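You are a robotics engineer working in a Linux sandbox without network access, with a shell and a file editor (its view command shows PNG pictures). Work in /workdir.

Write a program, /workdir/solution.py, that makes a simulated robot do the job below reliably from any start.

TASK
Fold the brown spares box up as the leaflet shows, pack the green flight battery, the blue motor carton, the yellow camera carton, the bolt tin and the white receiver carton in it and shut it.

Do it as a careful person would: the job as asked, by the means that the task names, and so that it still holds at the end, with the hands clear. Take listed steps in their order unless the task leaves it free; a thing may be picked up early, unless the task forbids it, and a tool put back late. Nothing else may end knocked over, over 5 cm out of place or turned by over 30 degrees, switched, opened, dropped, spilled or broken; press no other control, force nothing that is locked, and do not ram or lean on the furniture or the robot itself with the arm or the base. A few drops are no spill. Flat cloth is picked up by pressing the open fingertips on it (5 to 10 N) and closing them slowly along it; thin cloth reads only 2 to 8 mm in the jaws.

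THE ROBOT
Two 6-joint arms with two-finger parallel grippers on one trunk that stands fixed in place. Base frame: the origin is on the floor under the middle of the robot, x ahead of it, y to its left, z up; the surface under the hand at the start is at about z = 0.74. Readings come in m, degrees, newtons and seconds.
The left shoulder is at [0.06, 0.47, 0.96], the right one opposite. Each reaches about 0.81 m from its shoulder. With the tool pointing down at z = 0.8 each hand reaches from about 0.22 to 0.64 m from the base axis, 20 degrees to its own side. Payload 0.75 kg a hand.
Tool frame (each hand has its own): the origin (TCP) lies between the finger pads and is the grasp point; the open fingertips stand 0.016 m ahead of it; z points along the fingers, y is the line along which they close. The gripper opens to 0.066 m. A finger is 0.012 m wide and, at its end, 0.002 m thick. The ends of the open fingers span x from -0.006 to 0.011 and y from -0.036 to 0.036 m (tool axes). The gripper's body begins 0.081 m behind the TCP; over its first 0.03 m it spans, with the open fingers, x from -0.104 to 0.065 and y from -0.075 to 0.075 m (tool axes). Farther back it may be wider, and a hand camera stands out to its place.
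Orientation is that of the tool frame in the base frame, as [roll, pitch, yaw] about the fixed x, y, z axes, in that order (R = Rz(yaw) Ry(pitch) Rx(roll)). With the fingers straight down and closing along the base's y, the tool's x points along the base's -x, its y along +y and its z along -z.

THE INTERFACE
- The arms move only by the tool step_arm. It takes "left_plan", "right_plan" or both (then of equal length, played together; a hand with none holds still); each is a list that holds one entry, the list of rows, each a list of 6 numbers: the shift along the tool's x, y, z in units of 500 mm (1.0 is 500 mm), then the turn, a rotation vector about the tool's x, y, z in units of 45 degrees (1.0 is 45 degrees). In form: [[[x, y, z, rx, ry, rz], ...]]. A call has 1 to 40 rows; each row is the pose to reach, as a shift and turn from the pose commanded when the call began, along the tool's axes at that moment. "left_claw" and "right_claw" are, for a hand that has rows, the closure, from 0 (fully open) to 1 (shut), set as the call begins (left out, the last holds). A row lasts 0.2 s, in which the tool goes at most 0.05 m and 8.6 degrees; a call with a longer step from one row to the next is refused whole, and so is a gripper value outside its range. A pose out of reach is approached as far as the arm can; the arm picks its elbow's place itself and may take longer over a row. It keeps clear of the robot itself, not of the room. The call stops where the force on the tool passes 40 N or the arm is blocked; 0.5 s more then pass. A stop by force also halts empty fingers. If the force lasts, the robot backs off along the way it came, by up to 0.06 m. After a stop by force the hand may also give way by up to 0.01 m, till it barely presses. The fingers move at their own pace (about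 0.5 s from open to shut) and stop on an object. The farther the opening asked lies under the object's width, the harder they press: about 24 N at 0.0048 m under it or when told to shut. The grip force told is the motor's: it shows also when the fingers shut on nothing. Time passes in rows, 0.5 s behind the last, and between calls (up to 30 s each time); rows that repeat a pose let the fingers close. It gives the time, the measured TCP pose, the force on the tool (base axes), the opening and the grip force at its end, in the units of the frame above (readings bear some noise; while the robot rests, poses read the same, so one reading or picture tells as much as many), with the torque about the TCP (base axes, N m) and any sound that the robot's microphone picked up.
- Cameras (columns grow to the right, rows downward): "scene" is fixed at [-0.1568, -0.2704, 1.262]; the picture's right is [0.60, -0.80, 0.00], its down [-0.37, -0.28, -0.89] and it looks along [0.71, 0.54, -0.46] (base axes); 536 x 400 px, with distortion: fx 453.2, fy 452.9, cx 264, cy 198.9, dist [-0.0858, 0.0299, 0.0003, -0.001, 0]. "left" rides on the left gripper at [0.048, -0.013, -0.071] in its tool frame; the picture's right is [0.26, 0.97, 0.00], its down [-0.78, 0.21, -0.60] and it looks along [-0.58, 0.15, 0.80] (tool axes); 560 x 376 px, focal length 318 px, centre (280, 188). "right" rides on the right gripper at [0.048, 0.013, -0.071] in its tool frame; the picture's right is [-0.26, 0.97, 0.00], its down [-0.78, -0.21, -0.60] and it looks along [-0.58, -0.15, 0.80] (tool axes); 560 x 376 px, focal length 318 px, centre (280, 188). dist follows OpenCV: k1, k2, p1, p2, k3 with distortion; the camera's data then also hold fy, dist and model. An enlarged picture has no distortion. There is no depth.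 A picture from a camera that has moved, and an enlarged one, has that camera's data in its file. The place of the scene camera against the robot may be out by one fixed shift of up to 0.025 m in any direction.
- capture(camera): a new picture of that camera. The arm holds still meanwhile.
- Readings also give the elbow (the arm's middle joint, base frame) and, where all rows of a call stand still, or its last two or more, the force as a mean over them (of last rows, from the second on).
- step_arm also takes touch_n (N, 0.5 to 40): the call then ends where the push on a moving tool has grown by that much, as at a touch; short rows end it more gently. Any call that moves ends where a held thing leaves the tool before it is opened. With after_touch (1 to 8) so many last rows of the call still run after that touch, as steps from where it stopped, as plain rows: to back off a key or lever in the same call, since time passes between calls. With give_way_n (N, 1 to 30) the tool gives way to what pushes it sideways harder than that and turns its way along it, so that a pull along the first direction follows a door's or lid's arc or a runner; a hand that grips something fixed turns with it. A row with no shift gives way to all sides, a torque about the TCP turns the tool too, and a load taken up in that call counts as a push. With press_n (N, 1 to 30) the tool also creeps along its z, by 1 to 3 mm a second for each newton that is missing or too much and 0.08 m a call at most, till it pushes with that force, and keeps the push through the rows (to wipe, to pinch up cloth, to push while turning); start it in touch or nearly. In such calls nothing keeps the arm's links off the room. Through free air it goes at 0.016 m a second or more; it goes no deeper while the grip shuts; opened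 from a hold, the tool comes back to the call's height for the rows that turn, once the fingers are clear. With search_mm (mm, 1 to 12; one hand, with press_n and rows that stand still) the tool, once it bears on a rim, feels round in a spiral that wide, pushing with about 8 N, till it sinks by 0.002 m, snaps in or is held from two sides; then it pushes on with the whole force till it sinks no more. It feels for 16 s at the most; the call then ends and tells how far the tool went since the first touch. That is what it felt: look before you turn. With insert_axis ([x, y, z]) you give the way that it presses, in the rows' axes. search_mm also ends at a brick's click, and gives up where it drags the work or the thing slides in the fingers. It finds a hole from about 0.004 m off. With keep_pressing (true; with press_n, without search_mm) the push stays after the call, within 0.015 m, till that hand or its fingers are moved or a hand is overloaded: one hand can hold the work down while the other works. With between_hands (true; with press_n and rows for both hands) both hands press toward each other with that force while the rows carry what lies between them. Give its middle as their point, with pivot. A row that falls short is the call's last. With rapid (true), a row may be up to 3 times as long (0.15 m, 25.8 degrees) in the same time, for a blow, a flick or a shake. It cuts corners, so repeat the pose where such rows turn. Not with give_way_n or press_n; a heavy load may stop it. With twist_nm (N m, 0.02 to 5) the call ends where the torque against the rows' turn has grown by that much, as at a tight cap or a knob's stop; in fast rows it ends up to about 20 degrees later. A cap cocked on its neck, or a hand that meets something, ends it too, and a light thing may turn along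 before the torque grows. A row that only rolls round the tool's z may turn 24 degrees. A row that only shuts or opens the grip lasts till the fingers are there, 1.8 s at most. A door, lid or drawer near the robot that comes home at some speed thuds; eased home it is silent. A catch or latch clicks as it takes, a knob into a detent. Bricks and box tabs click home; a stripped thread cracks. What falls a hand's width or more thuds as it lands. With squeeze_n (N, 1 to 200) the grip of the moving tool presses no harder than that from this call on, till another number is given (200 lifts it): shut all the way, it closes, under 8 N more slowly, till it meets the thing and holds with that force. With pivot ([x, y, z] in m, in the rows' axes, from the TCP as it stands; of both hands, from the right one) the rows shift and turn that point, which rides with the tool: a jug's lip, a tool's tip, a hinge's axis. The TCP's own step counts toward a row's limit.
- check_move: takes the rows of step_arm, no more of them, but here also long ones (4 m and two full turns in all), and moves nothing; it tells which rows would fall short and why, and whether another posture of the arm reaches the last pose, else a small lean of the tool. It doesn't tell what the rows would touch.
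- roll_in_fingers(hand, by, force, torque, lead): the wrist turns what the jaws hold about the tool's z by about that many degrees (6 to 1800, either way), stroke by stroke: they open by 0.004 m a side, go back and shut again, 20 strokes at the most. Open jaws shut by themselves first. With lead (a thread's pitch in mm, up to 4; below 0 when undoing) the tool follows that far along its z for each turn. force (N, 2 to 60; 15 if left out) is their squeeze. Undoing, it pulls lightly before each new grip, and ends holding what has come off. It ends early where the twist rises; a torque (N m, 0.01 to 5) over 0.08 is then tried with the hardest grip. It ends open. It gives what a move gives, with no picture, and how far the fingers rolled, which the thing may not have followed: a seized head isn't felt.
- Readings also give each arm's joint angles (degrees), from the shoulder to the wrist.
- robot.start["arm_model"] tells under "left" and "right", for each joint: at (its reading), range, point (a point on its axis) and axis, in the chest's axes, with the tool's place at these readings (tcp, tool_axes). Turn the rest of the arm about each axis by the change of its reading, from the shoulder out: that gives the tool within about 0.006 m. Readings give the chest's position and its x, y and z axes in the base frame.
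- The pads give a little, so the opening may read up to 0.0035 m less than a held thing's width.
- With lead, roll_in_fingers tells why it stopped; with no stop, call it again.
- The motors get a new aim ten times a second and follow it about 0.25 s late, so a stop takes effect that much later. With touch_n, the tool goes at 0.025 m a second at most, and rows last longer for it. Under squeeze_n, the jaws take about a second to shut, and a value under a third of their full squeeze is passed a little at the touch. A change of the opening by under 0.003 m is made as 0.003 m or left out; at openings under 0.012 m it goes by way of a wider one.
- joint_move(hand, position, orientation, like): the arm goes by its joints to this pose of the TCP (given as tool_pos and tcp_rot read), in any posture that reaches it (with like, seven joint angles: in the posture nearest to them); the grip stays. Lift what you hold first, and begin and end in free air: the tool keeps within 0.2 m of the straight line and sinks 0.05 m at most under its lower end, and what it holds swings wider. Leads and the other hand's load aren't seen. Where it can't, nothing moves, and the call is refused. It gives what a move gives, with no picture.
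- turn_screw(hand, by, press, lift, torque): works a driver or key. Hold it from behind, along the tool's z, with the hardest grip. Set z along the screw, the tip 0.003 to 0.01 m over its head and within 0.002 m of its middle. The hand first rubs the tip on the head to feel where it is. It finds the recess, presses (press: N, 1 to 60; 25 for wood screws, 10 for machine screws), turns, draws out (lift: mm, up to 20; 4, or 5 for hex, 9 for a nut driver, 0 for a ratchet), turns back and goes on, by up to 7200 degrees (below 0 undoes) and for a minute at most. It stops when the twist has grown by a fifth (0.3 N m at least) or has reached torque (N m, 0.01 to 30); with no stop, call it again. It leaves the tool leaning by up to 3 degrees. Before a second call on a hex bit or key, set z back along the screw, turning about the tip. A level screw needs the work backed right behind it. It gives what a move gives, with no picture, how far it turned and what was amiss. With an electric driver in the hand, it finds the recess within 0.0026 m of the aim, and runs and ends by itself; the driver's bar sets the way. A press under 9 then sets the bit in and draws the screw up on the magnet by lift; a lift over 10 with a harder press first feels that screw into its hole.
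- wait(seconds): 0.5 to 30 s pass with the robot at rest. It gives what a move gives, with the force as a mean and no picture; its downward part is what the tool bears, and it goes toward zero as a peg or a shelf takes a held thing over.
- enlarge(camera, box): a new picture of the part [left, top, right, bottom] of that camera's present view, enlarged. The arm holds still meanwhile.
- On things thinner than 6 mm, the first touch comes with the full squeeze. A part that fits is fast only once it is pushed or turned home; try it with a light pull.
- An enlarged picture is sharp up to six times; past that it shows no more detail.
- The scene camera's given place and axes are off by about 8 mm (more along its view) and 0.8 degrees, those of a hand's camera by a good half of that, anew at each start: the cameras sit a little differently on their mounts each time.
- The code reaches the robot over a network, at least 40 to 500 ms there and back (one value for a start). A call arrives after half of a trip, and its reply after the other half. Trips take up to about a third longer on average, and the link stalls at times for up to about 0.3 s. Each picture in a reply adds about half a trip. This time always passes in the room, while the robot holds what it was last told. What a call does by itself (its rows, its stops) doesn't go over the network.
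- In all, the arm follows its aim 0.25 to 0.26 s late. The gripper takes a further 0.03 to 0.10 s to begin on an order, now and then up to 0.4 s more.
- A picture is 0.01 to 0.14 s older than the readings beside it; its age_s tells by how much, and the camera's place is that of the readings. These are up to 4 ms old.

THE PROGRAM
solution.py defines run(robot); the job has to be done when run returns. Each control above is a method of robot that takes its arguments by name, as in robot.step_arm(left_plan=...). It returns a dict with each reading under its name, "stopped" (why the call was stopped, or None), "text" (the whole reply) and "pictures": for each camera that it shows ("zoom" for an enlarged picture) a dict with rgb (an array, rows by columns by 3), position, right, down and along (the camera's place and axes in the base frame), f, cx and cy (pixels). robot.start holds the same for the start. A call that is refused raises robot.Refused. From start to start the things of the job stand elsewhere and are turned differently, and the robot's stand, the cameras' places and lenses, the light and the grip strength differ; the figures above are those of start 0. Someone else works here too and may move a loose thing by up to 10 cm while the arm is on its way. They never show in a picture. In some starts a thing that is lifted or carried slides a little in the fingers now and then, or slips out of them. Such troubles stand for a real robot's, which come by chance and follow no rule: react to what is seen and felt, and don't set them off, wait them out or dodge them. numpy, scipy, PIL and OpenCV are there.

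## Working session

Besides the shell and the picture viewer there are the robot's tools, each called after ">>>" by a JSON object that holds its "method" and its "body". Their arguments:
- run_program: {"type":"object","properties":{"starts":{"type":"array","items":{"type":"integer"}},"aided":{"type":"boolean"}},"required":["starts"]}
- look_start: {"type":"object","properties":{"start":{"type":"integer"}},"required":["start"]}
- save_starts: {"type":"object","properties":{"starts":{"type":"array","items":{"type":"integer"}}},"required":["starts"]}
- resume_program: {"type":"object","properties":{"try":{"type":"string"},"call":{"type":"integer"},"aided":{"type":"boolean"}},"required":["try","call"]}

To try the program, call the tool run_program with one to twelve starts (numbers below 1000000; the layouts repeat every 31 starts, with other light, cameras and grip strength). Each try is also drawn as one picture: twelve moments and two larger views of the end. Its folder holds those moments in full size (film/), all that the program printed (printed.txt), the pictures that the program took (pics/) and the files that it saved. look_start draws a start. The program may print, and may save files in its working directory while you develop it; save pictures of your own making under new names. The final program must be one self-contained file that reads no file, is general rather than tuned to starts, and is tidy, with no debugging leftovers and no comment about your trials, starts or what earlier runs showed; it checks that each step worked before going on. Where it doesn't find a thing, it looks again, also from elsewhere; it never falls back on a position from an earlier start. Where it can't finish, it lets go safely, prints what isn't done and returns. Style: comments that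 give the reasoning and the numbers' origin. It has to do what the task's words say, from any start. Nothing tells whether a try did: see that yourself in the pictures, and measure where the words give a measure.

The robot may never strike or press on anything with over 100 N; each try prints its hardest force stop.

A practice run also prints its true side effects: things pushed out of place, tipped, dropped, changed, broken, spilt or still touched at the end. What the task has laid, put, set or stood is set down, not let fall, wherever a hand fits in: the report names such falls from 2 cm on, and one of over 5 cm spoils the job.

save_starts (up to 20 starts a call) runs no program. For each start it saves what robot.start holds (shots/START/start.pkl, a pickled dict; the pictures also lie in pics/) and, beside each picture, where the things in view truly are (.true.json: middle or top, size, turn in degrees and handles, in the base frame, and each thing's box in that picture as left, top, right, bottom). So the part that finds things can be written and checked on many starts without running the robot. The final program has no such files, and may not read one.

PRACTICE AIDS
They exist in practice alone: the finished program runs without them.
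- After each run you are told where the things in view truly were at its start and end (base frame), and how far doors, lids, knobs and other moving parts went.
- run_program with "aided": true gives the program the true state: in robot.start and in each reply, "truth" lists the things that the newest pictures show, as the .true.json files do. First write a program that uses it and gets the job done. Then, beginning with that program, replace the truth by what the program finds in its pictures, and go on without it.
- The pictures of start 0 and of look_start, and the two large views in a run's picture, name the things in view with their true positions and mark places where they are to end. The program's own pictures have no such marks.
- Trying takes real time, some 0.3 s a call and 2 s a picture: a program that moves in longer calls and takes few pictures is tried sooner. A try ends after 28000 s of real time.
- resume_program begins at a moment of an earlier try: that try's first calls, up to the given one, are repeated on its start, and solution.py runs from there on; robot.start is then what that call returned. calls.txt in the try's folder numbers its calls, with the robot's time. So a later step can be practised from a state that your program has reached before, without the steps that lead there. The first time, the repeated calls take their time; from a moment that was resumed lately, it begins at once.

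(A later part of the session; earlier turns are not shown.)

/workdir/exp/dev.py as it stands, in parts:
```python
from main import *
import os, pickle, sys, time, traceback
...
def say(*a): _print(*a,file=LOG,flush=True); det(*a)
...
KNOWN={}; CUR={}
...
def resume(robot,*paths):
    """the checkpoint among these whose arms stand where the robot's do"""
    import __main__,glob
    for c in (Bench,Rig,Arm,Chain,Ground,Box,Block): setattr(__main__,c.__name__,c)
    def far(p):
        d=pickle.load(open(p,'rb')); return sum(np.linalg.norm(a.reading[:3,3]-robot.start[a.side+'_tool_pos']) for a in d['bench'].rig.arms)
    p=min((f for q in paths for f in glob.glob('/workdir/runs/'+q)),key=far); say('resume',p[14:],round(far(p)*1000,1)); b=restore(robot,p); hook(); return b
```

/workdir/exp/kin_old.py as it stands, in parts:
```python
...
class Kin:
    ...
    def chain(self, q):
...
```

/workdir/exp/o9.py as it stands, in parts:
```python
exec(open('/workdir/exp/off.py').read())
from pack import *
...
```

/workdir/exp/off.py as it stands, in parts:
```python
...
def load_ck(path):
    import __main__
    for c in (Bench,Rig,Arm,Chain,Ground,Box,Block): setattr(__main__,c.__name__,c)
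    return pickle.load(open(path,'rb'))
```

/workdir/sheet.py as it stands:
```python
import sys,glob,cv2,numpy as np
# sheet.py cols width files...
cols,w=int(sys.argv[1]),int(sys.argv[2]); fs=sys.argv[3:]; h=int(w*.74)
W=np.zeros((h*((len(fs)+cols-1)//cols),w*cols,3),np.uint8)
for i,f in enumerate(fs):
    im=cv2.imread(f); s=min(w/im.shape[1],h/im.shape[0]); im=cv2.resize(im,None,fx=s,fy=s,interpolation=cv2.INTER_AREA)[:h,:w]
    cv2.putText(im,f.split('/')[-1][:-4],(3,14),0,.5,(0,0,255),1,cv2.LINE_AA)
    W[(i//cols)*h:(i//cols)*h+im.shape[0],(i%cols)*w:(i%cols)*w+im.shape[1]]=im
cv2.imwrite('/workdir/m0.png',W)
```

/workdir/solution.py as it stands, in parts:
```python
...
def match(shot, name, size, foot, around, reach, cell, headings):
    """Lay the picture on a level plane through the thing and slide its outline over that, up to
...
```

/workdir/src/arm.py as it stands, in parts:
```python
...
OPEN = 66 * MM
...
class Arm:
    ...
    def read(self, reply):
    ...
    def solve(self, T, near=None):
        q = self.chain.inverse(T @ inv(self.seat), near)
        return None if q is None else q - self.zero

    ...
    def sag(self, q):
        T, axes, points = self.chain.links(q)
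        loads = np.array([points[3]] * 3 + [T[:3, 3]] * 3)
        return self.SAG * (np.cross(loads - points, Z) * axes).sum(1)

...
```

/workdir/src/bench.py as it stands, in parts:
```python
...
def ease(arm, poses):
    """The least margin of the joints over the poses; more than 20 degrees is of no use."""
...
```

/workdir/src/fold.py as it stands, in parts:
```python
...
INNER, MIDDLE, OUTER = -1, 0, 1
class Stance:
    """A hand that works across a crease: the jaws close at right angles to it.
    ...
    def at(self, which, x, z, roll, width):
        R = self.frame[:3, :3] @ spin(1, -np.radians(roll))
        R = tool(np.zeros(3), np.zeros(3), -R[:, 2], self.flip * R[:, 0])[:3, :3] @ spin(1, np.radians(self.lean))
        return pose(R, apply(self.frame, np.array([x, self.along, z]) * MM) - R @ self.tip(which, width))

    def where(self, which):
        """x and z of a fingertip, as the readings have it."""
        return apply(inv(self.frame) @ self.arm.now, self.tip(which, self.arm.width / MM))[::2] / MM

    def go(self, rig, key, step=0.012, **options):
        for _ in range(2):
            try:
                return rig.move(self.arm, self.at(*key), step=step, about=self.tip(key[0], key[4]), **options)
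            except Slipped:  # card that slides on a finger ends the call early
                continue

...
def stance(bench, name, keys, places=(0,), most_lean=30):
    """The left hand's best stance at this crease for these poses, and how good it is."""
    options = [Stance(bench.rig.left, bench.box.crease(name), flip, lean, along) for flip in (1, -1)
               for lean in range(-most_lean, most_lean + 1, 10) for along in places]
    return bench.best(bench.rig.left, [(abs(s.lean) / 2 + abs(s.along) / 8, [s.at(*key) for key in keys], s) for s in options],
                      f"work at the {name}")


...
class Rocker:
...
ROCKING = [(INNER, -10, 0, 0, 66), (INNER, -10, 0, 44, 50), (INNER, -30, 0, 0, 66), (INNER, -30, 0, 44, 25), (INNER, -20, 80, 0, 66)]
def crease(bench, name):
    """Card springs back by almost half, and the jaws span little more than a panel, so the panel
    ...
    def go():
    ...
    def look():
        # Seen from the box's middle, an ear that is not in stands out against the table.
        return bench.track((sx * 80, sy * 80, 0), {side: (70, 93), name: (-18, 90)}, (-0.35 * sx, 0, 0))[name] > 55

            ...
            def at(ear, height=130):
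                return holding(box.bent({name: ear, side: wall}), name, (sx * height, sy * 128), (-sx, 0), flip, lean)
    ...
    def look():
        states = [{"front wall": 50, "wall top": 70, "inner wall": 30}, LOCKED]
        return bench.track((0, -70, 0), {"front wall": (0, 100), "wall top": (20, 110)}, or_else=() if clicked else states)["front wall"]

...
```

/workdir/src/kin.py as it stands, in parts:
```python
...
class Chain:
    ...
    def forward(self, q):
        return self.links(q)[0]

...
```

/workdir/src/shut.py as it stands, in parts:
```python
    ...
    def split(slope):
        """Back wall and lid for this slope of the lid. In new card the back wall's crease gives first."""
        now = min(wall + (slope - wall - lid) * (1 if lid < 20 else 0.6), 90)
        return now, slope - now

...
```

```bash
cd /workdir && W=140 ./lg 088 7 | grep -v -E "spot|hover" | tail -110; W=260 ./dt 088 7 | awk '/CK 6/{f=1} f' | grep -v -E "swing|best" | sed 's/FW=90 //;s/IW=9. //;s/[LR]S=89 //g;s/WT=8. //' | cut -c1-200
```

```text
cal [7, 7] 0.59 [-0.3 1.4 1. ]

CK 1 54 130s
 best work at the left side -3 1 0 0
 best work at the right side -21 1 10 25
 58 137s fit 0.98 e -0,-0,-0.1 @413,151,338
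 best work at the left side -3 1 0 0
 79 174s fit 0.98 e -1,-0,0.2 @417,150,338 LS 23/22
 best work at the left side -4 1 0 0
 93 200s fit 0.97 e -1,-0,0.3 @418,147,338 LS 38/38
 best work at the left side -4 1 0 0
 112 235s fit 0.98 e 0,-0,0.4 @423,145,338 LS 70/70
 129 266s fit 0.85 e -1,0,-0.1 @423,145,339 LS 84/84
 139 290s fit 0.87 e 0,-2,-0.2 @424,279,179 LS 84/84
 143 296s fit 0.88 e 0,-1,-0.4 @423,279,179
 164 335s fit 0.91 e 1,1,0.8 @424,277,179 RS 22/22
 178 361s fit 0.89 e 1,-2,-0.3 @426,278,179 RS 39/39
 197 398s fit 0.88 e 1,-1,0.4 @430,276,178 RS 69/68
 215 432s fit 0.78*6 e 1,-1,-0.2 @431,277,179 RS 86/85
LFE=-7 LS=83 RBE=-12 RFE=-12 RS=85
CK 2 215 432s
 223 451s fit 0.89 e 0,0,-0.1 @433,276,179 LS 84/83? LFE -6/-7
 234 480s fit 0.94 e 0,0,0.8 @434,276,179 LS 85/84? LFE 79/80
 238 487s fit 0.94 e 1,0,0.6 @433,276,179 RS 85/85 RFE -12/-12
 249 522s fit 0.99 e 1,1,0.8 @434,276,179 RS 86/86 RFE 73/80
 253 530s fit 1.05 e 1,1,0.8 @434,276,179
 274 567s fit 1.04 e 1,-1,0.5 @434,276,179 WT 10/12?
 291 596s fit 1.00 e 1,-1,0.5 @434,276,179 WT 22/22?
 305 622s fit 1.00 e 1,-1,0.6 @433,276,179 WT 29/30?
 319 648s fit 0.98 e 0,-1,0.6 @433,276,179 WT 37/37?
CK lf319 319 648s
CK rf319 319 648s
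 338 689s fit 1.08 e -0,1,0.8 @434,275,179 FW 36/38? WT 70/66?
 TXT 372 heard: click, click
rolled True FW=90 IW=98 LFE=90 LS=89 RFE=90 WT=82
 379 764s fit 1.09 e 0,0,0.8 @433,274,179 FW 88/90? WT 93/82
RFE=90 RS=89 WT=82
CK 3 379 764s
 383 771s fit 0.98 e 1,-2,0.8 @433,277,179 LS 89/89 LBE -6/-6
 390 794s fit 0.99 e 0,-2,0.8 @433,277,179 LS 90/89 LBE 90/89
 394 800s fit 0.99 e 1,-2,0.7 @433,277,179 RS 90/89 RBE -11/-11
 401 829s fit 0.98 e 1,-2,0.7 @433,276,179 RS 90/89? RBE 82/84
FW=90 IW=97 LBE=89 LFE=90 LS=89 RBE=84 RS=89 WT=82
CK 4 404 837s
 414 862s fit 1.00 e 2,-1,-0.0 @421,380,178
 418 869s fit 0.99 e 1,-1,-0.0 @421,379,178
 best work at the right lid wing -3 1 0 0
 439 903s fit 0.99 e 2,-1,0.5 @423,379,178 RLW 22/21
 best work at the right lid wing -4 1 0 0
 453 930s fit 0.99 e 2,-1,0.6 @424,379,179 RLW 44/45
 best work at the right lid wing -4 1 0 0
 470 963s fit 0.99 e 2,-1,0.4 @428,377,178 RLW 70/70
 485 992s fit 0.99 e 1,-1,0.3 @430,375,178 RLW 81/81
 500 1022s fit 0.99 e 2,-1,0.1 @432,373,178 RLW 84/83
 510 1046s fit 0.93 e 2,-1,0.6 @413,390,175
 514 1055s fit 1.07 e 1,-1,0.6 @413,389,175
 best work at the left lid wing 0 1 0 0
 535 1092s fit 0.92 e -0,-2,0.3 @409,392,174 LLW 22/22
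 best work at the left lid wing 1 1 0 0
 550 1120s fit 0.97 e 0,-1,0.1 @406,394,174 LLW 46/45
 best work at the left lid wing 2 1 0 0
 567 1153s fit 1.04 e 1,-1,-0.2 @405,393,174 LLW 69/69
 582 1182s fit 1.04 e 0,-1,0.6 @407,393,174 LLW 75/75
 597 1212s fit 1.05 e 0,-1,0.1 @409,393,173 LLW 80/80
 612 1241s fit 1.15 e -0,-1,0.6 @411,394,173 LLW 85/84
 622 1267s fit 0.99 e 2,-1,0.5 @420,381,178
 626 1275s fit 1.00 e 1,-1,0.4 @421,381,177
 best work at the lid flap 2 -1 0 -25
 647 1309s fit 0.99 e 2,-0,0.2 @422,383,177 LF 24/22
 best work at the lid flap 2 -1 0 -25
 662 1338s fit 0.99 e 2,-1,0.1 @422,384,177 LF 47/46
 best work at the lid flap 3 -1 0 -25
 678 1369s fit 0.99 e 1,-1,0.1 @422,384,177 LF 67/67
LBE=89 LLW=84 LS=89 LF=67 RBE=84 RLW=82 RS=89
CK 5 678 1369s
 696 1414s carried motor False in box [ 42. 387. 13.] yaw 3
 713 1450s carried motor True in box [-47. -29. 16.] yaw 0
 717 1458s fit 0.93 e 2,-1,0.1 @422,385,177
 745 1519s carried camera False in box [ 44. 388. 13.] yaw 6
 763 1556s carried camera True in box [-1. 37. 16.] yaw 0
 767 1563s fit 0.91 e 1,-1,0.2 @422,385,177
 787 1607s carried flight False in box [ 43. 383. 14.] yaw 3
 804 1642s carried flight True in box [ 26. -37. 17.] yaw -1
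 808 1650s fit 0.97 e 1,-1,0.0 @422,384,177
 825 1689s carried tin False in box [ 43. 388. 10.] yaw 9
 843 1729s carried tin True in box [57. 30. 13.] yaw 6
 847 1735s fit 1.00 e 1,-1,-0.0 @423,384,177
 864 1773s carried receiver False in box [ 45. 388. 10.] yaw 3
 883 1816s carried receiver True in box [-57. 39. 13.] yaw 0
 887 1823s fit 0.93 e 2,-1,0.1 @422,385,177
FW=89 IW=94 LBE=89 LFE=90 LS=89 RBE=84 RS=89 WT=85
CK 6 889 1827s
 900 1859s fit 1.02*4 e 1,-2,0.2 @421,389,177 BW 22/22 L -0/-1
CK l900 900 1859s
FW=90 IW=94 LFE=90 LLW=88 L=92 LF=88 RFE=90 RLW=88 WT=86
 932 1926s fit 0.99*9 e 1,-3,0.1 @420,389,177 BW 85/88 L 93/92
BW=88 LBE=90 L=92 LF=88 RBE=90 RFE=90 RLW=88 RS=89 WT=86
CK 7 932 1926s
DONE
BW=88 FW=90 IW=94 LLW=88 LS=89 L=92 RBE=90 RLW=88 RS=89 WT=86
CK 6 889 1827s
 891 1834s l take_panel [3. 294.7 22.9] [2.9 340.4 18.] w=45.9 g=0 F=[-1. 3. 3.] | LBE=89 LLW=84 LF=67 RBE=84 RLW=82 @424,382,1,177
 892 1836s l grip<take_panel [1.6 316.1 20.2] [1.6 318. 20.] w=1.9 g=29 F=[4. -4. 7.] | LBE=88 LLW=84 LF=82 RBE=84 RLW=82 @424,383,1,177
 900 1859s fit 1.02*4 e 1,-2,0.2 @421,389,177 BW 22/22 L -0/-1
CK l900 900 1859s
 902 1870s l go [3. 252.9 73.9] [2.8 317.5 60.1] w=66.0 g=0 F=[-2. 3. 4.] | BW=22 LBE=88 LLW=84 LF=67 RBE=84 RLW=82 @422,386,1,177
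 903 1871s l go [0.4 230.8 76.4] [0.1 295.3 62.2] w=66.0 g=0 F=[-10. 12. -3.] | BW=22 LBE=88 LLW=84 LF=67 RBE=84 RLW=82 @422,386,1,177
 904 1873s l go [2.3 205.6 124.7] [1.8 270.5 113.] w=66.0 g=0 F=[-10. 10. -4.] | BW=35 LBE=88 LLW=84 LF=67 RBE=84 RLW=82 @422,387,1,177
 905 1875s l go [2.8 166.6 164.1] [2.4 232. 155.2] w=66.0 g=0 F=[-11. 10. 0.] | BW=47 LBE=88 LLW=84 L=4 LF=67 RBE=86 RLW=82 @422,387,1,177
 906 1877s l go [1.9 117.5 190.5] [1.9 183.2 184.6] w=66.0 g=0 F=[-10. 7. -0.] | BW=60 LBE=88 LLW=84 L=6 LF=67 RBE=87 RLW=82 @422,387,1,177
 907 1879s l go [3.9 64.5 205.2] [3.5 130.5 202.2] w=66.0 g=1 F=[-11. 7. 0.] | BW=73 LBE=88 LLW=84 L=8 LF=67 RBE=88 RLW=82 @422,387,1,177
 908 1881s l go [3.9 12.1 205.1] [3.5 78.1 205.1] w=66.0 g=1 F=[-11. 4. 1.] | BW=87 LBE=89 LLW=84 L=9 LF=67 RBE=89 RLW=82 @422,387,1,177
 909 1883s l go [3.5 -13.2 206.3] [3.4 52.6 201.] w=66.0 g=0 F=[-10. 4. 0.] | BW=90 LBE=90 LLW=84 L=14 LF=67 RBE=90 RLW=82 @423,398,2,177
 910 1884s l go [3.7 -36.4 199.6] [3.4 28.6 188.3] w=66.0 g=0 F=[-1. 1. 5.] | BW=90 FW=89 LLW=84 L=24 LF=67 RLW=82 @423,398,1,177
 911 1886s l go [3.6 -58.2 190.1] [3.4 5.7 173.6] w=66.0 g=0 F=[-1. 2. 5.] | FW=89 LFE=90 LLW=84 L=35 LF=67 RFE=90 RLW=82 @423,398,1,177
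 912 1887s l go [2.7 -76.1 176.9] [2.5 -14.3 154.6] w=65.7 g=0 F=[-1. 1. 6.] | FW=89 LFE=90 LLW=85 L=46 LF=67 RFE=90 RLW=85 @423,398,1,177
 913 1888s l go [2.6 -86.3 164.7] [2.3 -25.1 140.] w=66.0 g=0 F=[-1. 2. 6.] | FW=89 LFE=90 LLW=87 L=53 LF=67 RFE=90 RLW=87 @423,398,1,177
 914 1890s l go [3.6 -77.6 133.9] [3.4 -12.3 124.2] w=66.0 g=0 F=[-1. -1. 6.] | FW=89 LFE=90 LLW=87 L=55 LF=69 RFE=90 RLW=87 @423,398,1,177
 915 1892s l go [3.7 -77.9 119.8] [3.3 -15.9 122.4] w=62.0 g=1 F=[-2. 0. 6.] | FW=89 LFE=90 LLW=87 L=57 LF=85 RFE=90 RLW=87 @423,397,1,177
 916 1894s l go [2.9 -76.2 105.] [2.7 -19. 116.] w=58.3 g=0 F=[-0. -0. 4.] | FW=89 LFE=90 LLW=87 L=62 LF=95 RFE=90 RLW=87 @423,397,1,177
 917 1895s l go [3.1 -72.4 93.3] [2.8 -23.1 110.] w=52.1 g=1 F=[1. 0. 3.] | FW=89 LFE=90 LLW=87 L=69 LF=99 RFE=90 RLW=87 @423,397,1,177
 918 1897s l go [3.2 -73.6 81.7] [3. -29.7 102.1] w=48.4 g=1 F=[7. 1. 2.] | FW=89 LFE=90 LLW=87 L=74 LF=101 RFE=90 RLW=87 @422,392,1,177
 919 1899s l go [2.7 -73.7 74.2] [2.6 -34.1 96.2] w=45.3 g=1 F=[8. 2. 3.] | FW=89 LFE=90 LLW=87 L=76 LF=104 RFE=90 RLW=87 @422,389,1,177
 920 1900s l go [3. -76.1 66.8] [2.9 -43.6 90.6] w=40.3 g=1 F=[8. 3. 2.] | FW=89 LFE=90 LLW=87 L=79 LF=102 RFE=90 RLW=87 @422,385,1,177
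 921 1902s l go [3. -74. 62.8] [2.9 -46.6 85.8] w=35.7 g=1 F=[9. 2. 3.] | FW=89 LFE=90 LLW=88 L=81 LF=109 RFE=90 RLW=88 @422,385,1,177
 922 1903s l go [2.8 -74.6 63.2] [2.7 -48. 83.7] w=33.5 g=3 F=[-9. -5. -4.] | FW=89 LFE=90 LLW=88 L=82 LF=108 RFE=90 RLW=88 @422,385,1,177
 923 1905s l go [2.8 -79.2 62.] [2.7 -49.2 76.9] w=33.5 g=2 F=[-8. -5. -3.] | FW=89 LFE=90 LLW=88 L=84 LF=98 RFE=90 RLW=88 @422,385,1,177
 924 1908s l go [2.6 -83.2 61.8] [2.5 -46.4 69.] w=37.5 g=0 F=[-10. -3. -2.] | FW=89 LFE=90 LLW=88 L=87 LF=91 RFE=90 RLW=88 @422,385,1,177
 925 1910s l go [3.8 -110.3 72.5] [3.4 -44.7 69.] w=65.7 g=0 F=[-11. -2. -3.] | FW=89 LFE=90 LLW=88 L=87 LF=91 RFE=90 RLW=88 @422,385,1,177
 926 1912s l go [2.1 -110. 64.2] [1.7 -44.4 60.6] w=65.7 g=0 F=[-2. 0. 6.] | FW=89 LFE=90 LLW=88 L=90 LF=89 RFE=90 @422,385,1,177
 927 1913s l go [1.9 -110.1 58.1] [1.5 -44.7 54.8] w=65.4 g=0 F=[2. 1. 6.] | LFE=90 LLW=88 L=92 LF=88 RFE=90 @422,385,1,177
 928 1916s l close_lid [2.9 -109.9 180.2] [2.2 -44.4 176.1] w=65.7 g=0 F=[0. 0. -6.] | LFE=90 LLW=88 L=92 LF=88 RFE=90 RLW=88 @422,385,1,177
LFE=90 LLW=88 L=92 LF=88 RFE=90 RLW=88 WT=86
 932 1926s fit 0.99*9 e 1,-3,0.1 @420,389,177 BW 85/88 L 93/92
BW=88 LBE=90 L=92 LF=88 RBE=90 RFE=90 RLW=88 WT=86
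CK 7 932 1926s
DONE
BW=88 LLW=88 L=92 RBE=90 RLW=88 WT=86
```

```bash
cd /workdir && ls runs/088_start20/film runs/088_start20/pics | head -70 | tr '\n' ' '; python3 sheet.py 3 430 runs/088_start20/film/0[7-9]* runs/088_start20/pics/08[7-9]*left.png runs/088_start20/pics/09[0-3]*left.png; cat exp/off.py; sed -n 60,134p src/kin.py
```

```text
runs/088_start20/film: 00_0s.png 01_16s.png 02_39s.png 03_60s.png 04_82s.png 05_100s.png 06_116s.png 07_138s.png 08_164s.png 09_198s.png 10_239s.png 11_259s.png  runs/088_start20/pics: 000_left.json 000_left.png 000_right.json 000_right.png 000_scene.json 000_scene.png 003_scene.json 003_scene.png 006_left.json 006_left.png 009_left.json 009_left.png 012_left.json 012_left.png 014_left.json 014_left.png 017_left.json 017_left.png 020_left.json 020_left.png 023_left.json 023_left.png 027_right.json 027_right.png 029_right.json 029_right.png 032_right.json 032_right.png 034_right.json 034_right.png 037_right.json 037_right.png 039_right.json 039_right.png 042_right.json 042_right.png 047_right.json 047_right.png 049_right.json 049_right.png 052_right.json 052_right.png 054_right.json 054_right.png 057_right.json 057_right.png 060_right.json 060_right.png 062_right.json 062_right.png 064_right.json 064_right.png 068_left.json 068_left.png 071_left.json # offline helpers
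import sys,json,pickle,glob
sys.path[:0]=['/workdir/src']
from survey import *
np.set_printoptions(precision=2,suppress=True,linewidth=200)
def load_shot(png):
    s=json.load(open(png.replace('.png','.json'))); s['rgb']=cv2.imread(png)[:,:,::-1].copy(); return s
def posed(arm,s):
    s['q']=arm.chain.inverse(camera_pose(s)@inv(arm.told_mount)); s['pose']=arm.true(s['q'])@arm.mount
    points=hand_points(OPEN); s['open']=np.ones(s['rgb'].shape[:2],np.uint8)
    s['open']-=cv2.dilate(painted(s,[apply(arm.true(s['q']),points[(k*points[:,1]>0)&(points[:,2]>-.06)]) for k in (-1,1)]),np.ones((13,13))); return s
def truth(n):
    T={}
    for f in glob.glob(f'/workdir/shots/{n}/pics/*.true.json'):
        d=json.load(open(f)); d=d['things'] if isinstance(d,dict) else d
        for t in d: T[t['name']]=t
    return T
def start(n): return pickle.load(open(f'/workdir/shots/{n}/start.pkl','rb'))
def place(n): b=truth(n)['brown spares box']; return on_table(*b['centre'][:2],np.radians(b['yaw']),.74)
def load_ck(path):
    import __main__
    for c in (Bench,Rig,Arm,Chain,Ground,Box,Block): setattr(__main__,c.__name__,c)
    return pickle.load(open(path,'rb'))
    return np.linalg.norm(A[:3, 3] - B[:3, 3]), np.degrees(np.arccos(np.clip(c, -1, 1)))


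def blend(A, B, t, about=(0, 0, 0)):
    """The pose at t between A and B; the point 'about' (tool axes) goes straight."""
    R = A[:3, :3] @ cv2.Rodrigues(t * rotvec(A[:3, :3].T @ B[:3, :3]))[0]
    return pose(R, (1 - t) * apply(A, about) + t * apply(B, about) - R @ about)


def spin(i, a):
    """Rotation by a (radians) about the coordinate axis i."""
    j, k = (i + 1) % 3, (i + 2) % 3
    R = np.eye(3)
    R[j, j] = R[k, k] = np.cos(a)
    R[k, j] = np.sin(a)
    R[j, k] = -R[k, j]
    return R


def on_table(x, y, heading, height):
    return pose(spin(2, heading), (x, y, height))


def heading_of(T):
    return np.arctan2(T[1, 0], T[0, 0])


class Chain:
    """Kinematics of one arm. The link lengths are those of robot.start["arm_model"];
    its third joint is fixed and left out. The right arm mirrors the left."""

    UPPER, FORE, HAND = np.array([0.06, 0, 0.3]), 0.3, 0.2
    FLANGE = np.array([[0, 0, 1.0], [0, 1, 0], [-1, 0, 0]])

    def __init__(self, side, start):
        model = start["arm_model"][side]
        self.sign = -1.0 if side == "left" else 1.0
        self.shoulder = np.add(model["point"][1], start["chest position"])
        self.limits = np.radians(np.delete(model["range"], 2, 0))

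    def links(self, q):
        """Tool pose, joint axes and a point on each axis."""
        s = self.sign
        waist = spin(2, s * q[0])
        elbow = self.shoulder + waist @ spin(1, q[1]) @ self.UPPER
        fore = waist @ spin(1, q[1] + q[2] - np.pi / 2)
        wrist = elbow + fore[:, 0] * self.FORE
        rolled = fore @ spin(0, s * q[3])
        hand = rolled @ spin(1, q[4]) @ spin(0, s * q[5])
        axes = [s * Z, waist[:, 1], waist[:, 1], s * fore[:, 0], rolled[:, 1], s * hand[:, 0]]
        points = [self.shoulder, self.shoulder, elbow, wrist, wrist, wrist]
        return pose(hand @ self.FLANGE, wrist + hand[:, 0] * self.HAND), np.array(axes), np.array(points)

    def forward(self, q):
        return self.links(q)[0]

    def inverse(self, T, near=None):
        """Joint angles for T with the elbow up, or None. Of the two wrist postures it takes
        the one nearest to 'near', else the one with the wrist bent down."""
        s = self.sign
        w = T[:3, 3] - T[:3, 2] * self.HAND - self.shoulder
        heading, r, d = np.arctan2(w[1], w[0]), np.hypot(w[0], w[1]), np.linalg.norm(w)
        upper = np.linalg.norm(self.UPPER)
        c = (upper ** 2 + d ** 2 - self.FORE ** 2) / (2 * upper * d)
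        if abs(c) > 1:
            return None
        lean = np.arctan2(r, w[2]) - np.arccos(c) - np.arctan2(self.UPPER[0], self.UPPER[2])
        elbow = spin(1, lean) @ self.UPPER
        pitch = np.arctan2(elbow[2] - w[2], r - elbow[0])
        M = (spin(2, heading) @ spin(1, pitch)).T @ T[:3, :3] @ self.FLANGE.T
        both = [np.array([s * heading, lean, pitch - lean + np.pi / 2,
                          s * np.arctan2(k * M[1, 0], -k * M[2, 0]),
                          k * np.arccos(np.clip(M[0, 0], -1, 1)),
                          s * np.arctan2(k * M[0, 1], k * M[0, 2])]) for k in (1, -1)]
        return both[0] if near is None else min(both, key=lambda q: np.abs(q - near).sum())[ WARN:0@0.038] global loadsave.cpp:275 findDecoder imread_('runs/088_start20/pics/08[7-9]*left.png'): can't open/read file: check file path/integrity
Traceback (most recent call last):
  File "/workdir/sheet.py", line 6, in <module>
    im=cv2.imread(f); s=min(w/im.shape[1],h/im.shape[0]); im=cv2.resize(im,None,fx=s,fy=s,interpolation=cv2.INTER_AREA)[:h,:w]
                              ^^^^^^^^
AttributeError: 'NoneType' object has no attribute 'shape'
```

View /workdir/m0.png

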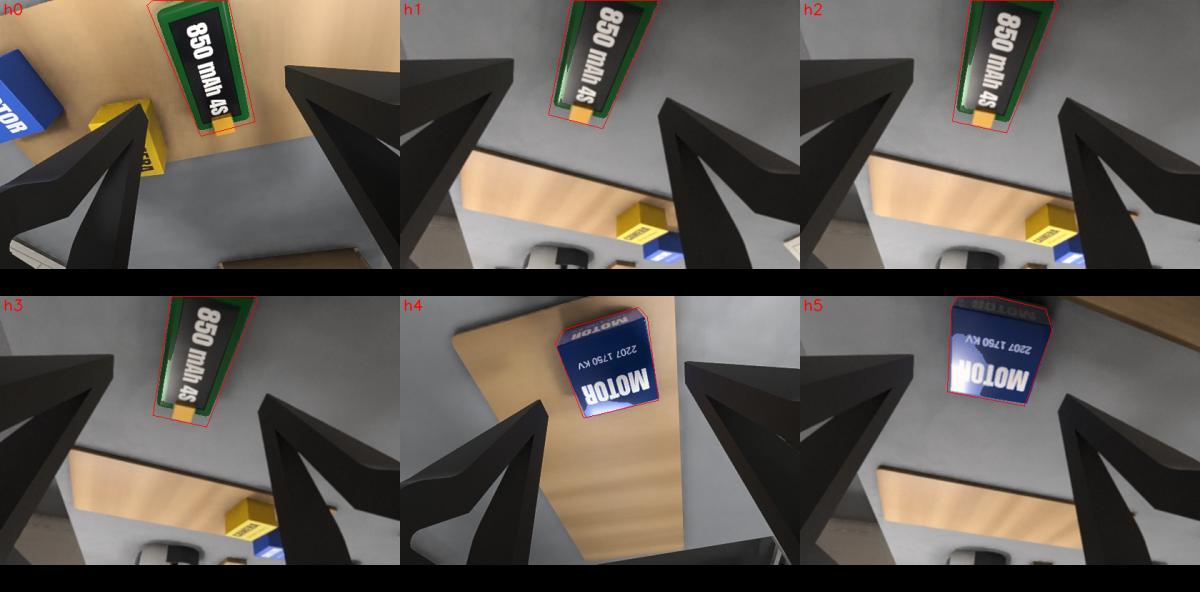

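```bash
cd /workdir && ls runs/088_start20/pics/*.png | tail -22 | xargs -n1 basename | tr '\n' ' '; python3 sheet.py 3 430 runs/088_start20/film/0[89]* runs/088_start20/film/11* $(ls runs/088_start20/pics/*left.png | tail -14 | head -3)
cat > exp/o10.py <<'E'
exec(open('/workdir/exp/off.py').read().replace('from survey','from main'))
b=load_ck('/workdir/runs/088_start20/ck_1.pkl')['bench']; L=b.rig.left
print(np.degrees(L.chain.limits).T)
for flip in (1,-1):
  for lean in (-20,-10,0,10,20):
    st=Stance(L,b.box.crease('right side'),flip,lean,0)
    print(flip,lean,[ (np.degrees(L.solve(st.at(*k))).round().astype(int).tolist()) for k in ROCKING[:2]],round(ease(L,[st.at(*k) for k in ROCKING])))
print(stance(b,'left side',ROCKING,(0,25,-25))[1])
E
python3 exp/o10.py
```

```text
062_right.png 064_right.png 068_left.png 071_left.png 094_left.png 096_left.png 110_left.png 113_left.png 115_left.png 117_left.png 120_left.png 122_left.png 124_left.png 127_left.png 129_left.png 131_left.png 134_left.png 136_left.png 138_left.png 141_left.png 146_scene.png 147_zoom.png [[-175. -104.    2. -175. -105. -175.]
 [ 175.   70.  178.  175.  126.  175.]]
1 -20 [[21, 27, 120, -34, 37, 113], [22, 53, 75, -22, 95, 84]] 6
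1 -10 [[15, 26, 119, -17, 34, 93], [18, 54, 72, -14, 97, 81]] 5
1 0 [[10, 27, 117, 0, 36, 73], [14, 55, 70, -7, 99, 79]] 4
1 10 [[5, 29, 115, 15, 41, 57], [11, 56, 68, 1, 101, 78]] 3
1 20 [[0, 32, 111, 25, 48, 45], [7, 57, 66, 8, 103, 77]] 1
-1 -20 [[1, 31, 112, 25, 48, -134], [8, 57, 66, 8, 103, -102]] 2
-1 -10 [[6, 28, 115, 15, 41, -122], [12, 56, 68, 1, 101, -101]] 3
-1 0 [[11, 27, 118, 0, 36, -106], [15, 54, 70, -6, 99, -100]] 5
-1 10 [[16, 26, 119, -17, 34, -86], [19, 54, 73, -14, 97, -98]] 6
-1 20 [[22, 28, 120, -34, 37, -66], [23, 53, 76, -21, 94, -95]] 7Traceback (most recent call last):
  File "/workdir/exp/o10.py", line 8, in <module>
    print(stance(b,'left side',ROCKING,(0,25,-25))[1])
          ~~~~~~^^^^^^^^^^^^^^^^^^^^^^^^^^^^^^^^^^
  File "/workdir/src/fold.py", line 46, in stance
    return bench.best(bench.rig.left, [(abs(s.lean) / 2 + abs(s.along) / 8, [s.at(*key) for key in keys], s) for s in options],
           ~~~~~~~~~~^^^^^^^^^^^^^^^^^^^^^^^^^^^^^^^^^^^^^^^^^^^^^^^^^^^^^^^^^^^^^^^^^^^^^^^^^^^^^^^^^^^^^^^^^^^^^^^^^^^^^^^^^^
                      f"work at the {name}")
                      ^^^^^^^^^^^^^^^^^^^^^^
  File "/workdir/src/bench.py", line 70, in best
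    raise Trouble(f"the {arm.side} hand finds no way to {what}")
arm.Trouble: the left hand finds no way to work at the left side
```

View /workdir/m0.png

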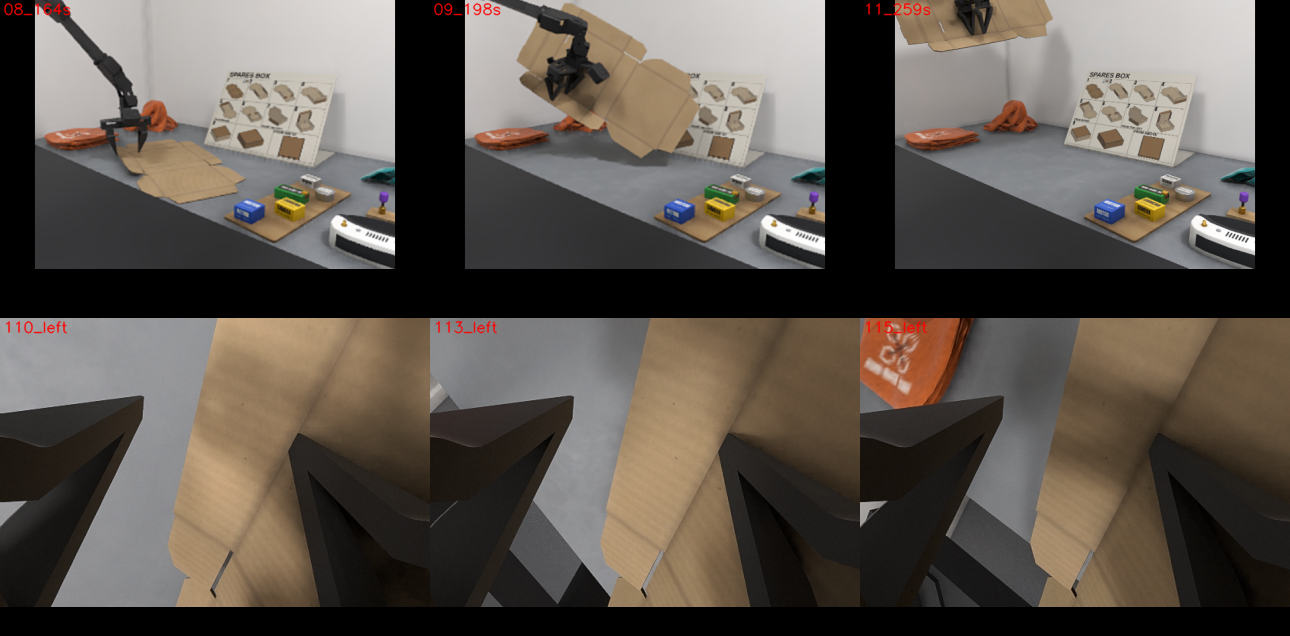

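```bash
cd /workdir && cat > exp/slip.py <<'E'
import re,sys,glob,numpy as np
for d in sorted(sum([glob.glob('/workdir/runs/'+a) for a in sys.argv[1:]],[])):
    out=[]; cur=None; what=''
    for l in open(d+'/detail.txt'):
        m=re.search(r'best work at the (.*?) (-?\d+) (-?1) ',l)
        if m: what=m.group(1); flip=int(m.group(3))
        m=re.match(r'\s+(\d+) \d+s l (\S+) tips \[(.*?)\] \[(.*?)\] w=(\S+) g=(\d+)',l)
        if not m or not m.group(2).startswith('to<'):
            if cur and 'leave' in l: pass
            if cur: out.append(cur); cur=None
            continue
        tips=[np.array(m.group(i).split(),float) for i in (3,4)]; t=tips[1] if flip==1 else tips[0]
        back={'right side':96.5-t[0],'left side':96.5+t[0],'wall top':t[1]+142.6,'right lid wing':92-t[0],'left lid wing':92+t[0],'lid flap':315.5-t[1]}[what]
        if cur is None: cur=[what,m.group(1),m.group(2)[3:]]
        cur.append(f"{back:.0f}"+('' if m.group(2)!='to<leave' else "'"))
    print(d[14:]); last=''
    for c in out: print('  ',*c)
E
python3 exp/slip.py '088_*' '081_*' '073_*' | cut -c1-90
```

```text
Traceback (most recent call last):
  File "/workdir/exp/slip.py", line 13, in <module>
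    back={'right side':96.5-t[0],'left side':96.5+t[0],'wall top':t[1]+142.6,'right lid wing':92-t[0],'left lid wing':92+t[0],'lid flap':315.5-t[1]}[what]
         ~~~~~~~~~~~~~~~~~~~~~~~~~~~~~~~~~~~~~~~~~~~~~~~~~~~~~~~~~~~~~~~~~~~~~~~~~~~~~~~~~~~~~~~~~~~~~~~~~~~~~~~~~~~~~~~~~~~~~~~~~~~~~~~~~~~~~~~~~~~^^^^^^
KeyError: 'inner wall'
```

```bash
cd /workdir && sed -i "s/}\[what\]/,'inner wall':t[1]+148.9}[what]/" exp/slip.py && python3 exp/slip.py '088_*' '081_*' '073_*' | cut -c1-90
```

```text
073_start1
   right side 63 peel 9 9 10 10
   right side 79 bend 14 14
   right side 81 bend 14 14
   right side 84 leave 15'
   right side 95 bend 19 20 19
   right side 98 bend 19 19 17 18
   right side 103 leave 17' 18' 18' 18'
   left side 151 peel 6 6 7 7
   left side 167 bend 13 14 14
   left side 171 leave 15'
   left side 181 bend 19 20 20 18 18 18
   left side 188 leave 15' 15' 15' 16' 16'
   inner wall 263 peel 5 5 5 5
   inner wall 268 leave 6'
   inner wall 278 bend 13 13 13
   inner wall 282 leave 13'
   inner wall 292 bend 16 16 12
   inner wall 296 leave 12'
   inner wall 306 bend 19 20 20 18 17
   inner wall 312 leave 17' 17' 17' 17'
073_start20
   right side 65 peel 7 7 8 7
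   right side 81 bend 12 12 12
   right side 85 leave 12'
   right side 95 bend 17 17 17
   right side 98 bend 17 18 17
   right side 102 leave 18' 17' 17' 16'
   left side 152 peel 1 -6 -7 -6
   left side 157 leave -9' -11' -10'
   left side 175 peel 1 -6 -8 -7
   left side 180 leave -13' -14' -13'
   left side 198 peel 15 9 11 10
   left side 203 leave 1' 2' 1'
   left side 221 peel 17 16 16 16
   left side 226 leave 8' 8' 8'
   left side 244 peel 22 23 24 22
   left side 249 leave 15' 15' 15'
   left side 267 peel 25 26 27 25
   left side 272 leave 18' 18' 17'
   left side 290 peel 24 25 26 25
   left side 295 leave 17' 17' 17'
   left side 313 peel 24 25 26 25
   left side 318 leave 18' 18' 18'
   left side 336 peel 25 26 26 25
   left side 341 leave 18' 18' 18'
   left side 359 peel 25 26 26 25
   left side 364 leave 17' 17' 18'
073_start24
   right side 65 peel 7 7 7 7
   right side 81 bend 14 15 16
   right side 85 leave 15'
   right side 95 bend 23 23 23 23 22
   right side 101 leave 22' 22' 22' 22'
   left side 150 peel 6 6 6 0
   left side 155 leave -0'
   left side 165 bend 15 16 17
   left side 169 leave 16'
   left side 179 bend 18 19 20 19 16
   left side 185 leave 17' 16' 16' 17'
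   inner wall 259 peel 1 2 2 3
   inner wall 264 leave 0' 0'
   inner wall 275 bend 12 12 13
   inner wall 279 leave 13'
   inner wall 289 bend 16 16 17
   inner wall 293 leave 17'
   inner wall 303 bend 20 20 21 20 20
   inner wall 309 leave 20' 20' 20' 20'
073_start26
   right side 67 peel 9 9 10 11
   right side 83 bend 13 14 15
   right side 87 leave 15'
   right side 97 bend 19 20 18 17 17
   right side 103 leave 16' 16' 16' 16'
   left side 152 peel 4 -2 -1 0
   left side 157 leave -5'
   left side 167 bend 13 13 13
   left side 171 leave 13'
   left side 181 bend 11 11 13 13 13 12
   left side 188 leave 13' 12' 12' 10'
   left side 207 peel 8 3 0 1
   left side 212 leave -1' -0'
   left side 223 bend 15 14 10
   left side 227 leave 9'
   left side 237 bend 12 12 13 12 12 11
   left side 244 leave 12' 12' 12' 12'
   left side 263 peel 9 3 -1 1
   left side 268 leave 9' 12'
   left side 279 bend 14 14 14
   left side 283 leave 20'
   left side 301 bend 17 17 14
   left side 305 leave 15'
   left side 315 bend 24 25 18
   left side 318 bend 19
   left side 319 bend 14
   left side 320 bend 12
081_start24
   right lid wing 404 peel 4 4 5 5 5' 5'
   right lid wing 419 bend 21 21 22 21 20 20' 20' 20' 21' 19'
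   left lid wing 458 peel 6 6 6
   left lid wing 461 peel 0 -0 -0' -0' -0'
   left lid wing 476 bend 20 20 20 20' 20'
   left lid wing 490 bend 30 30 31 31 31' 31' 30' 29'
   lid flap 527 peel 8 7 7 5 4' 5' 5'
   lid flap 543 bend 22 21 21 21' 22'
   lid flap 557 bend 32 32 32 32 32' 32' 31' 32'
088_start20
   right side 65 peel 6 6 6 6 6' 6'
   right side 80 bend 10 11 1 1' 2'
088_start26
   right side 69 peel 10 11 11 13 12' 13'
   right side 84 bend 14 15 16 16' 15'
   right side 98 bend 20 21 22 20 19 19' 16' 16' 16' 16'
   left side 154 peel 6 6 7 6 7' 5'
   left side 169 bend 14 15 16 16' 16'
   left side 183 bend 21 22 23 22 22 21 21' 22' 21' 22' 22'
   wall top 265 peel 3 4 4 6 6' 6' 6'
   wall top 287 peel 7 7 8 9 8' 8'
   wall top 302 bend 7 8 10 10' 10'
   wall top 316 bend 9 11 2 2' 2'
   wall top 330 bend 12 13 14 15' 15'
   right lid wing 448 peel 5 5 6 8 7' 7'
   right lid wing 463 bend 17 18 20 20' 20' 20'
   right lid wing 478 bend 27 28 30 29 29' 29' 30' 30'
   left lid wing 560 peel 6 7 7 6 6' 6'
   left lid wing 575 bend 22 24 25 24' 24'
   left lid wing 589 bend 31 32 33 32 33' 34' 33' 33'
   lid flap 656 peel 7 7 7 7 7' 6'
   lid flap 671 bend 19 20 20 20' 21'
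   lid flap 685 bend 28 29 31 31' 30' 30' 30'
088_start7
   left side 69 peel 8 8 8 8 8' 7'
   left side 84 bend 10 10 10 10' 10'
   left side 98 bend 18 17 17 16 16 17' 17' 15' 15' 14'
   right side 154 peel 7 7 8 8 7' 8'
   right side 169 bend 12 12 12 12' 12'
   right side 183 bend 16 17 16 16 16 16' 16' 15' 15' 15'
   wall top 264 peel 3 3 3 2 2' 2'
   wall top 279 bend 3 3
   wall top 281 bend 3
   wall top 283 bend 2 2' 2'
   wall top 296 bend 6 6 6 6' 6'
   wall top 310 bend 10 10 10 10' 10'
   right lid wing 429 peel 5 5 4 4 4' 6'
   right lid wing 444 bend 21 21 22 22' 23'
   right lid wing 458 bend 30 30 31 30 30' 30' 29' 29'
   left lid wing 525 peel 8 8 8 6 3' 3'
   left lid wing 540 bend 20 20 20 20' 21' 21'
   left lid wing 555 bend 32 32 31 31 32' 32' 32' 32'
   lid flap 637 peel 9 9 9 7 7' 7'
   lid flap 652 bend 23 22 22 22' 23' 23'
   lid flap 667 bend 33 32 33 33' 33' 33' 33'
```

```bash
cd /workdir && sed -n 80,90p runs/088_start20/calls.txt | cut -c1-150; cat > exp/e50.py <<'E'
from dev import *
@guarded
def run(robot):
    bench=resume(robot,'088_start20/ck_1.pkl'); rig=bench.rig; L=rig.left; CUR['high']=.4
    for a in rig.arms: a.read(robot.start); a.aim=a.q; a.slack=np.zeros(6); a.command=a.chain.forward(a.q+a.sag(a.q))
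    L.press=7; L.command=L.chain.forward(L.q+L.sag(L.q)+L.lean(L.q))
    st=Stance(L,bench.box.crease('right side'),-1,0,0); x,z=st.where(INNER); say(x,z,L.width)
    rig.look(L)
    st.go(rig,(INNER,x,z,44,66),width=OPEN,loaded=True); rig.look(L)
    for r in (30,15,5): st.go(rig,(INNER,x,z,r,66),loaded=True); rig.look(L)
    L.press=0
    for h in (5,15,40): st.go(rig,(INNER,x,z+h,5,66),loaded=True); rig.look(L)
    say(KNOWN['']['centre'])
E
./b exp/e50.py
```

```text
80 167.4 s step_arm
81 169.5 s step_arm
82 172.1 s step_arm
83 172.9 s step_arm
84 173.8 s step_arm
85 175.4 s step_arm
86 178.9 s step_arm
87 179.0 s capture
88 182.8 s step_arm
89 183.0 s capture
90 188.9 s step_arm
```

>>> {"method": "resume_program", "body": {"try": "088_start20", "call": 84, "aided": true}}

```text
start 20: the program ran to its end; ended at 184 s after 15 calls; force stops 0; side effects: none; picture: runs/089_start20/film.png
truly, at the start (base frame, m): brown spares box middle [0.528, 0.352, 0.741], turned 155.0 degrees; green flight battery middle [0.488, -0.131, 0.76], turned -94.0 degrees; brown spares box inside top [0.527, 0.351, 0.743], turned 155.0 degrees; blue motor carton middle [0.36, -0.104, 0.759], turned -93.0 degrees; yellow camera carton middle [0.42, -0.162, 0.759], turned -102.0 degrees; bolt tin middle [0.544, -0.185, 0.756], turned -97.0 degrees; white receiver carton middle [0.595, -0.126, 0.756], turned -103.0 degrees; brown spares box right lid wing middle [0.329, 0.188, 0.741], turned to 0.0 degrees (shut 90.0, open 0.0); brown spares box lid middle [0.432, 0.144, 0.741], turned to 0.0 degrees (shut 90.0, open 0.0); brown spares box lid flap middle [0.387, 0.046, 0.741], turned to 0.0 degrees (shut 90.0, open 0.0); brown spares box right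 back ear middle [0.368, 0.297, 0.741], turned to 0.0 degrees (shut 90.0, open 0.0); brown spares box back wall middle [0.479, 0.246, 0.741], turned to -0.0 degrees (shut 90.0, open 0.0); brown spares box left lid wing middle [0.532, 0.094, 0.741], turned to 0.0 degrees (shut 90.0, open 0.0); picking board middle [0.472, -0.142, 0.743], turned -97.0 degrees; video goggles middle [0.414, -0.34, 0.766], turned -90.0 degrees; brown spares box left back ear middle [0.59, 0.195, 0.741], turned to 0.0 degrees (shut 90.0, open 0.0)
truly, at the end (base frame, m): brown spares box middle [0.54, 0.348, 0.742], turned 156.0 degrees; green flight battery middle [0.488, -0.131, 0.76], turned -94.0 degrees; brown spares box inside top [0.54, 0.346, 0.743], turned 156.0 degrees; blue motor carton middle [0.36, -0.104, 0.759], turned -93.0 degrees; yellow camera carton middle [0.42, -0.162, 0.759], turned -102.0 degrees; bolt tin middle [0.544, -0.185, 0.756], turned -97.0 degrees; white receiver carton middle [0.595, -0.126, 0.756], turned -103.0 degrees; brown spares box right side middle [0.432, 0.396, 0.755], turned to 32.1 degrees (shut 90.0, open 0.0); brown spares box right back ear middle [0.385, 0.289, 0.755], turned to 0.1 degrees (shut 90.0, open 0.0); brown spares box right front ear middle [0.48, 0.503, 0.755], turned to 0.1 degrees (shut 90.0, open 0.0); brown spares box back wall middle [0.493, 0.24, 0.742], turned to -0.0 degrees (shut 90.0, open 0.0); brown spares box front wall middle [0.588, 0.455, 0.742], turned to 0.2 degrees (shut 90.0, open 0.0); brown spares box wall top middle [0.6, 0.481, 0.742], turned to -0.0 degrees (shut 90.0, open 0.0); brown spares box inner wall middle [0.611, 0.507, 0.742], turned to -0.0 degrees (shut 90.0, open 0.0); brown spares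 box right lid wing middle [0.343, 0.181, 0.742], turned to 0.2 degrees (shut 90.0, open 0.0); brown spares box left side middle [0.652, 0.298, 0.742], turned to 0.0 degrees (shut 90.0, open 0.0)
truly, parts that move: brown spares box right lid wing turns from 90 (shut) to 0 (open) degrees: 0 at the start, 0 to 0.2 on the way, 0.2 at the end; brown spares box lid turns from 90 (shut) to 0 (open) degrees: 0 at the start, 0 to 0 on the way, -0 at the end; brown spares box lid flap turns from 90 (shut) to 0 (open) degrees: 0 at the start, 0 to 0 on the way, 0 at the end; brown spares box right back ear turns from 90 (shut) to 0 (open) degrees: 0 at the start, 0 to 0.1 on the way, 0.1 at the end; brown spares box back wall turns from 90 (shut) to 0 (open) degrees: -0 at the start, -0 to 0.1 on the way, -0 at the end; brown spares box left lid wing turns from 90 (shut) to 0 (open) degrees: 0 at the start, 0 to 0 on the way, 0 at the end; brown spares box left back ear turns from 90 (shut) to 0 (open) degrees: 0 at the start, 0 to 0 on the way, 0 at the end; brown spares box right side turns from 90 (shut) to 0 (open) degrees: 0 at the start, -0.1 to 61 on the way, 32.1 at the end
```

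```bash
cd /workdir && W=200 ./dt 089 20 | cut -c1-160; python3 sheet.py 4 330 runs/089_start20/pics/*[1-9]*_left.png
```

```text
resume 088_start20/ck_1.pkl 379.2
-15.724564613770475 1.5600572969496211 0.0577
 52 175s l go [95.3 -0.5 4.2] [143.1 -1.5 49.3] w=65.8 g=0 F=[-16. -1. -3.] | RS=32 @542,347,1,156
 54 177s l go [95.5 -0.6 3.6] [152.5 -1.9 35.8] w=65.5 g=0 F=[-12. -1. -4.] | RS=32 @541,347,1,156
 56 178s l go [96.4 -0.6 3.4] [160.1 -1.9 20.] w=65.8 g=1 F=[-10. -2. -4.] | RS=32 @541,347,1,156
 58 180s l go [95.6 0.5 3.1] [161.2 -0.8 8.7] w=65.8 g=0 F=[-10. -1. -3.] | RS=32 @540,348,1,156
 60 181s l go [95. 0.1 12.2] [160.6 -1.2 17.2] w=65.8 g=0 F=[-4. -1. -7.] | RS=32 @540,348,2,156
 62 182s l go [94.8 -0.2 22.4] [160.4 -1.5 27.4] w=65.8 g=0 F=[-1. -0. -8.] | RS=32 @540,348,2,156
 64 184s l go [93. -0.4 48.8] [158.6 -1.9 53.2] w=65.8 g=0 F=[1. 1. -7.] | RS=32 @540,348,2,156
[0.54, 0.348, 0.742]
```

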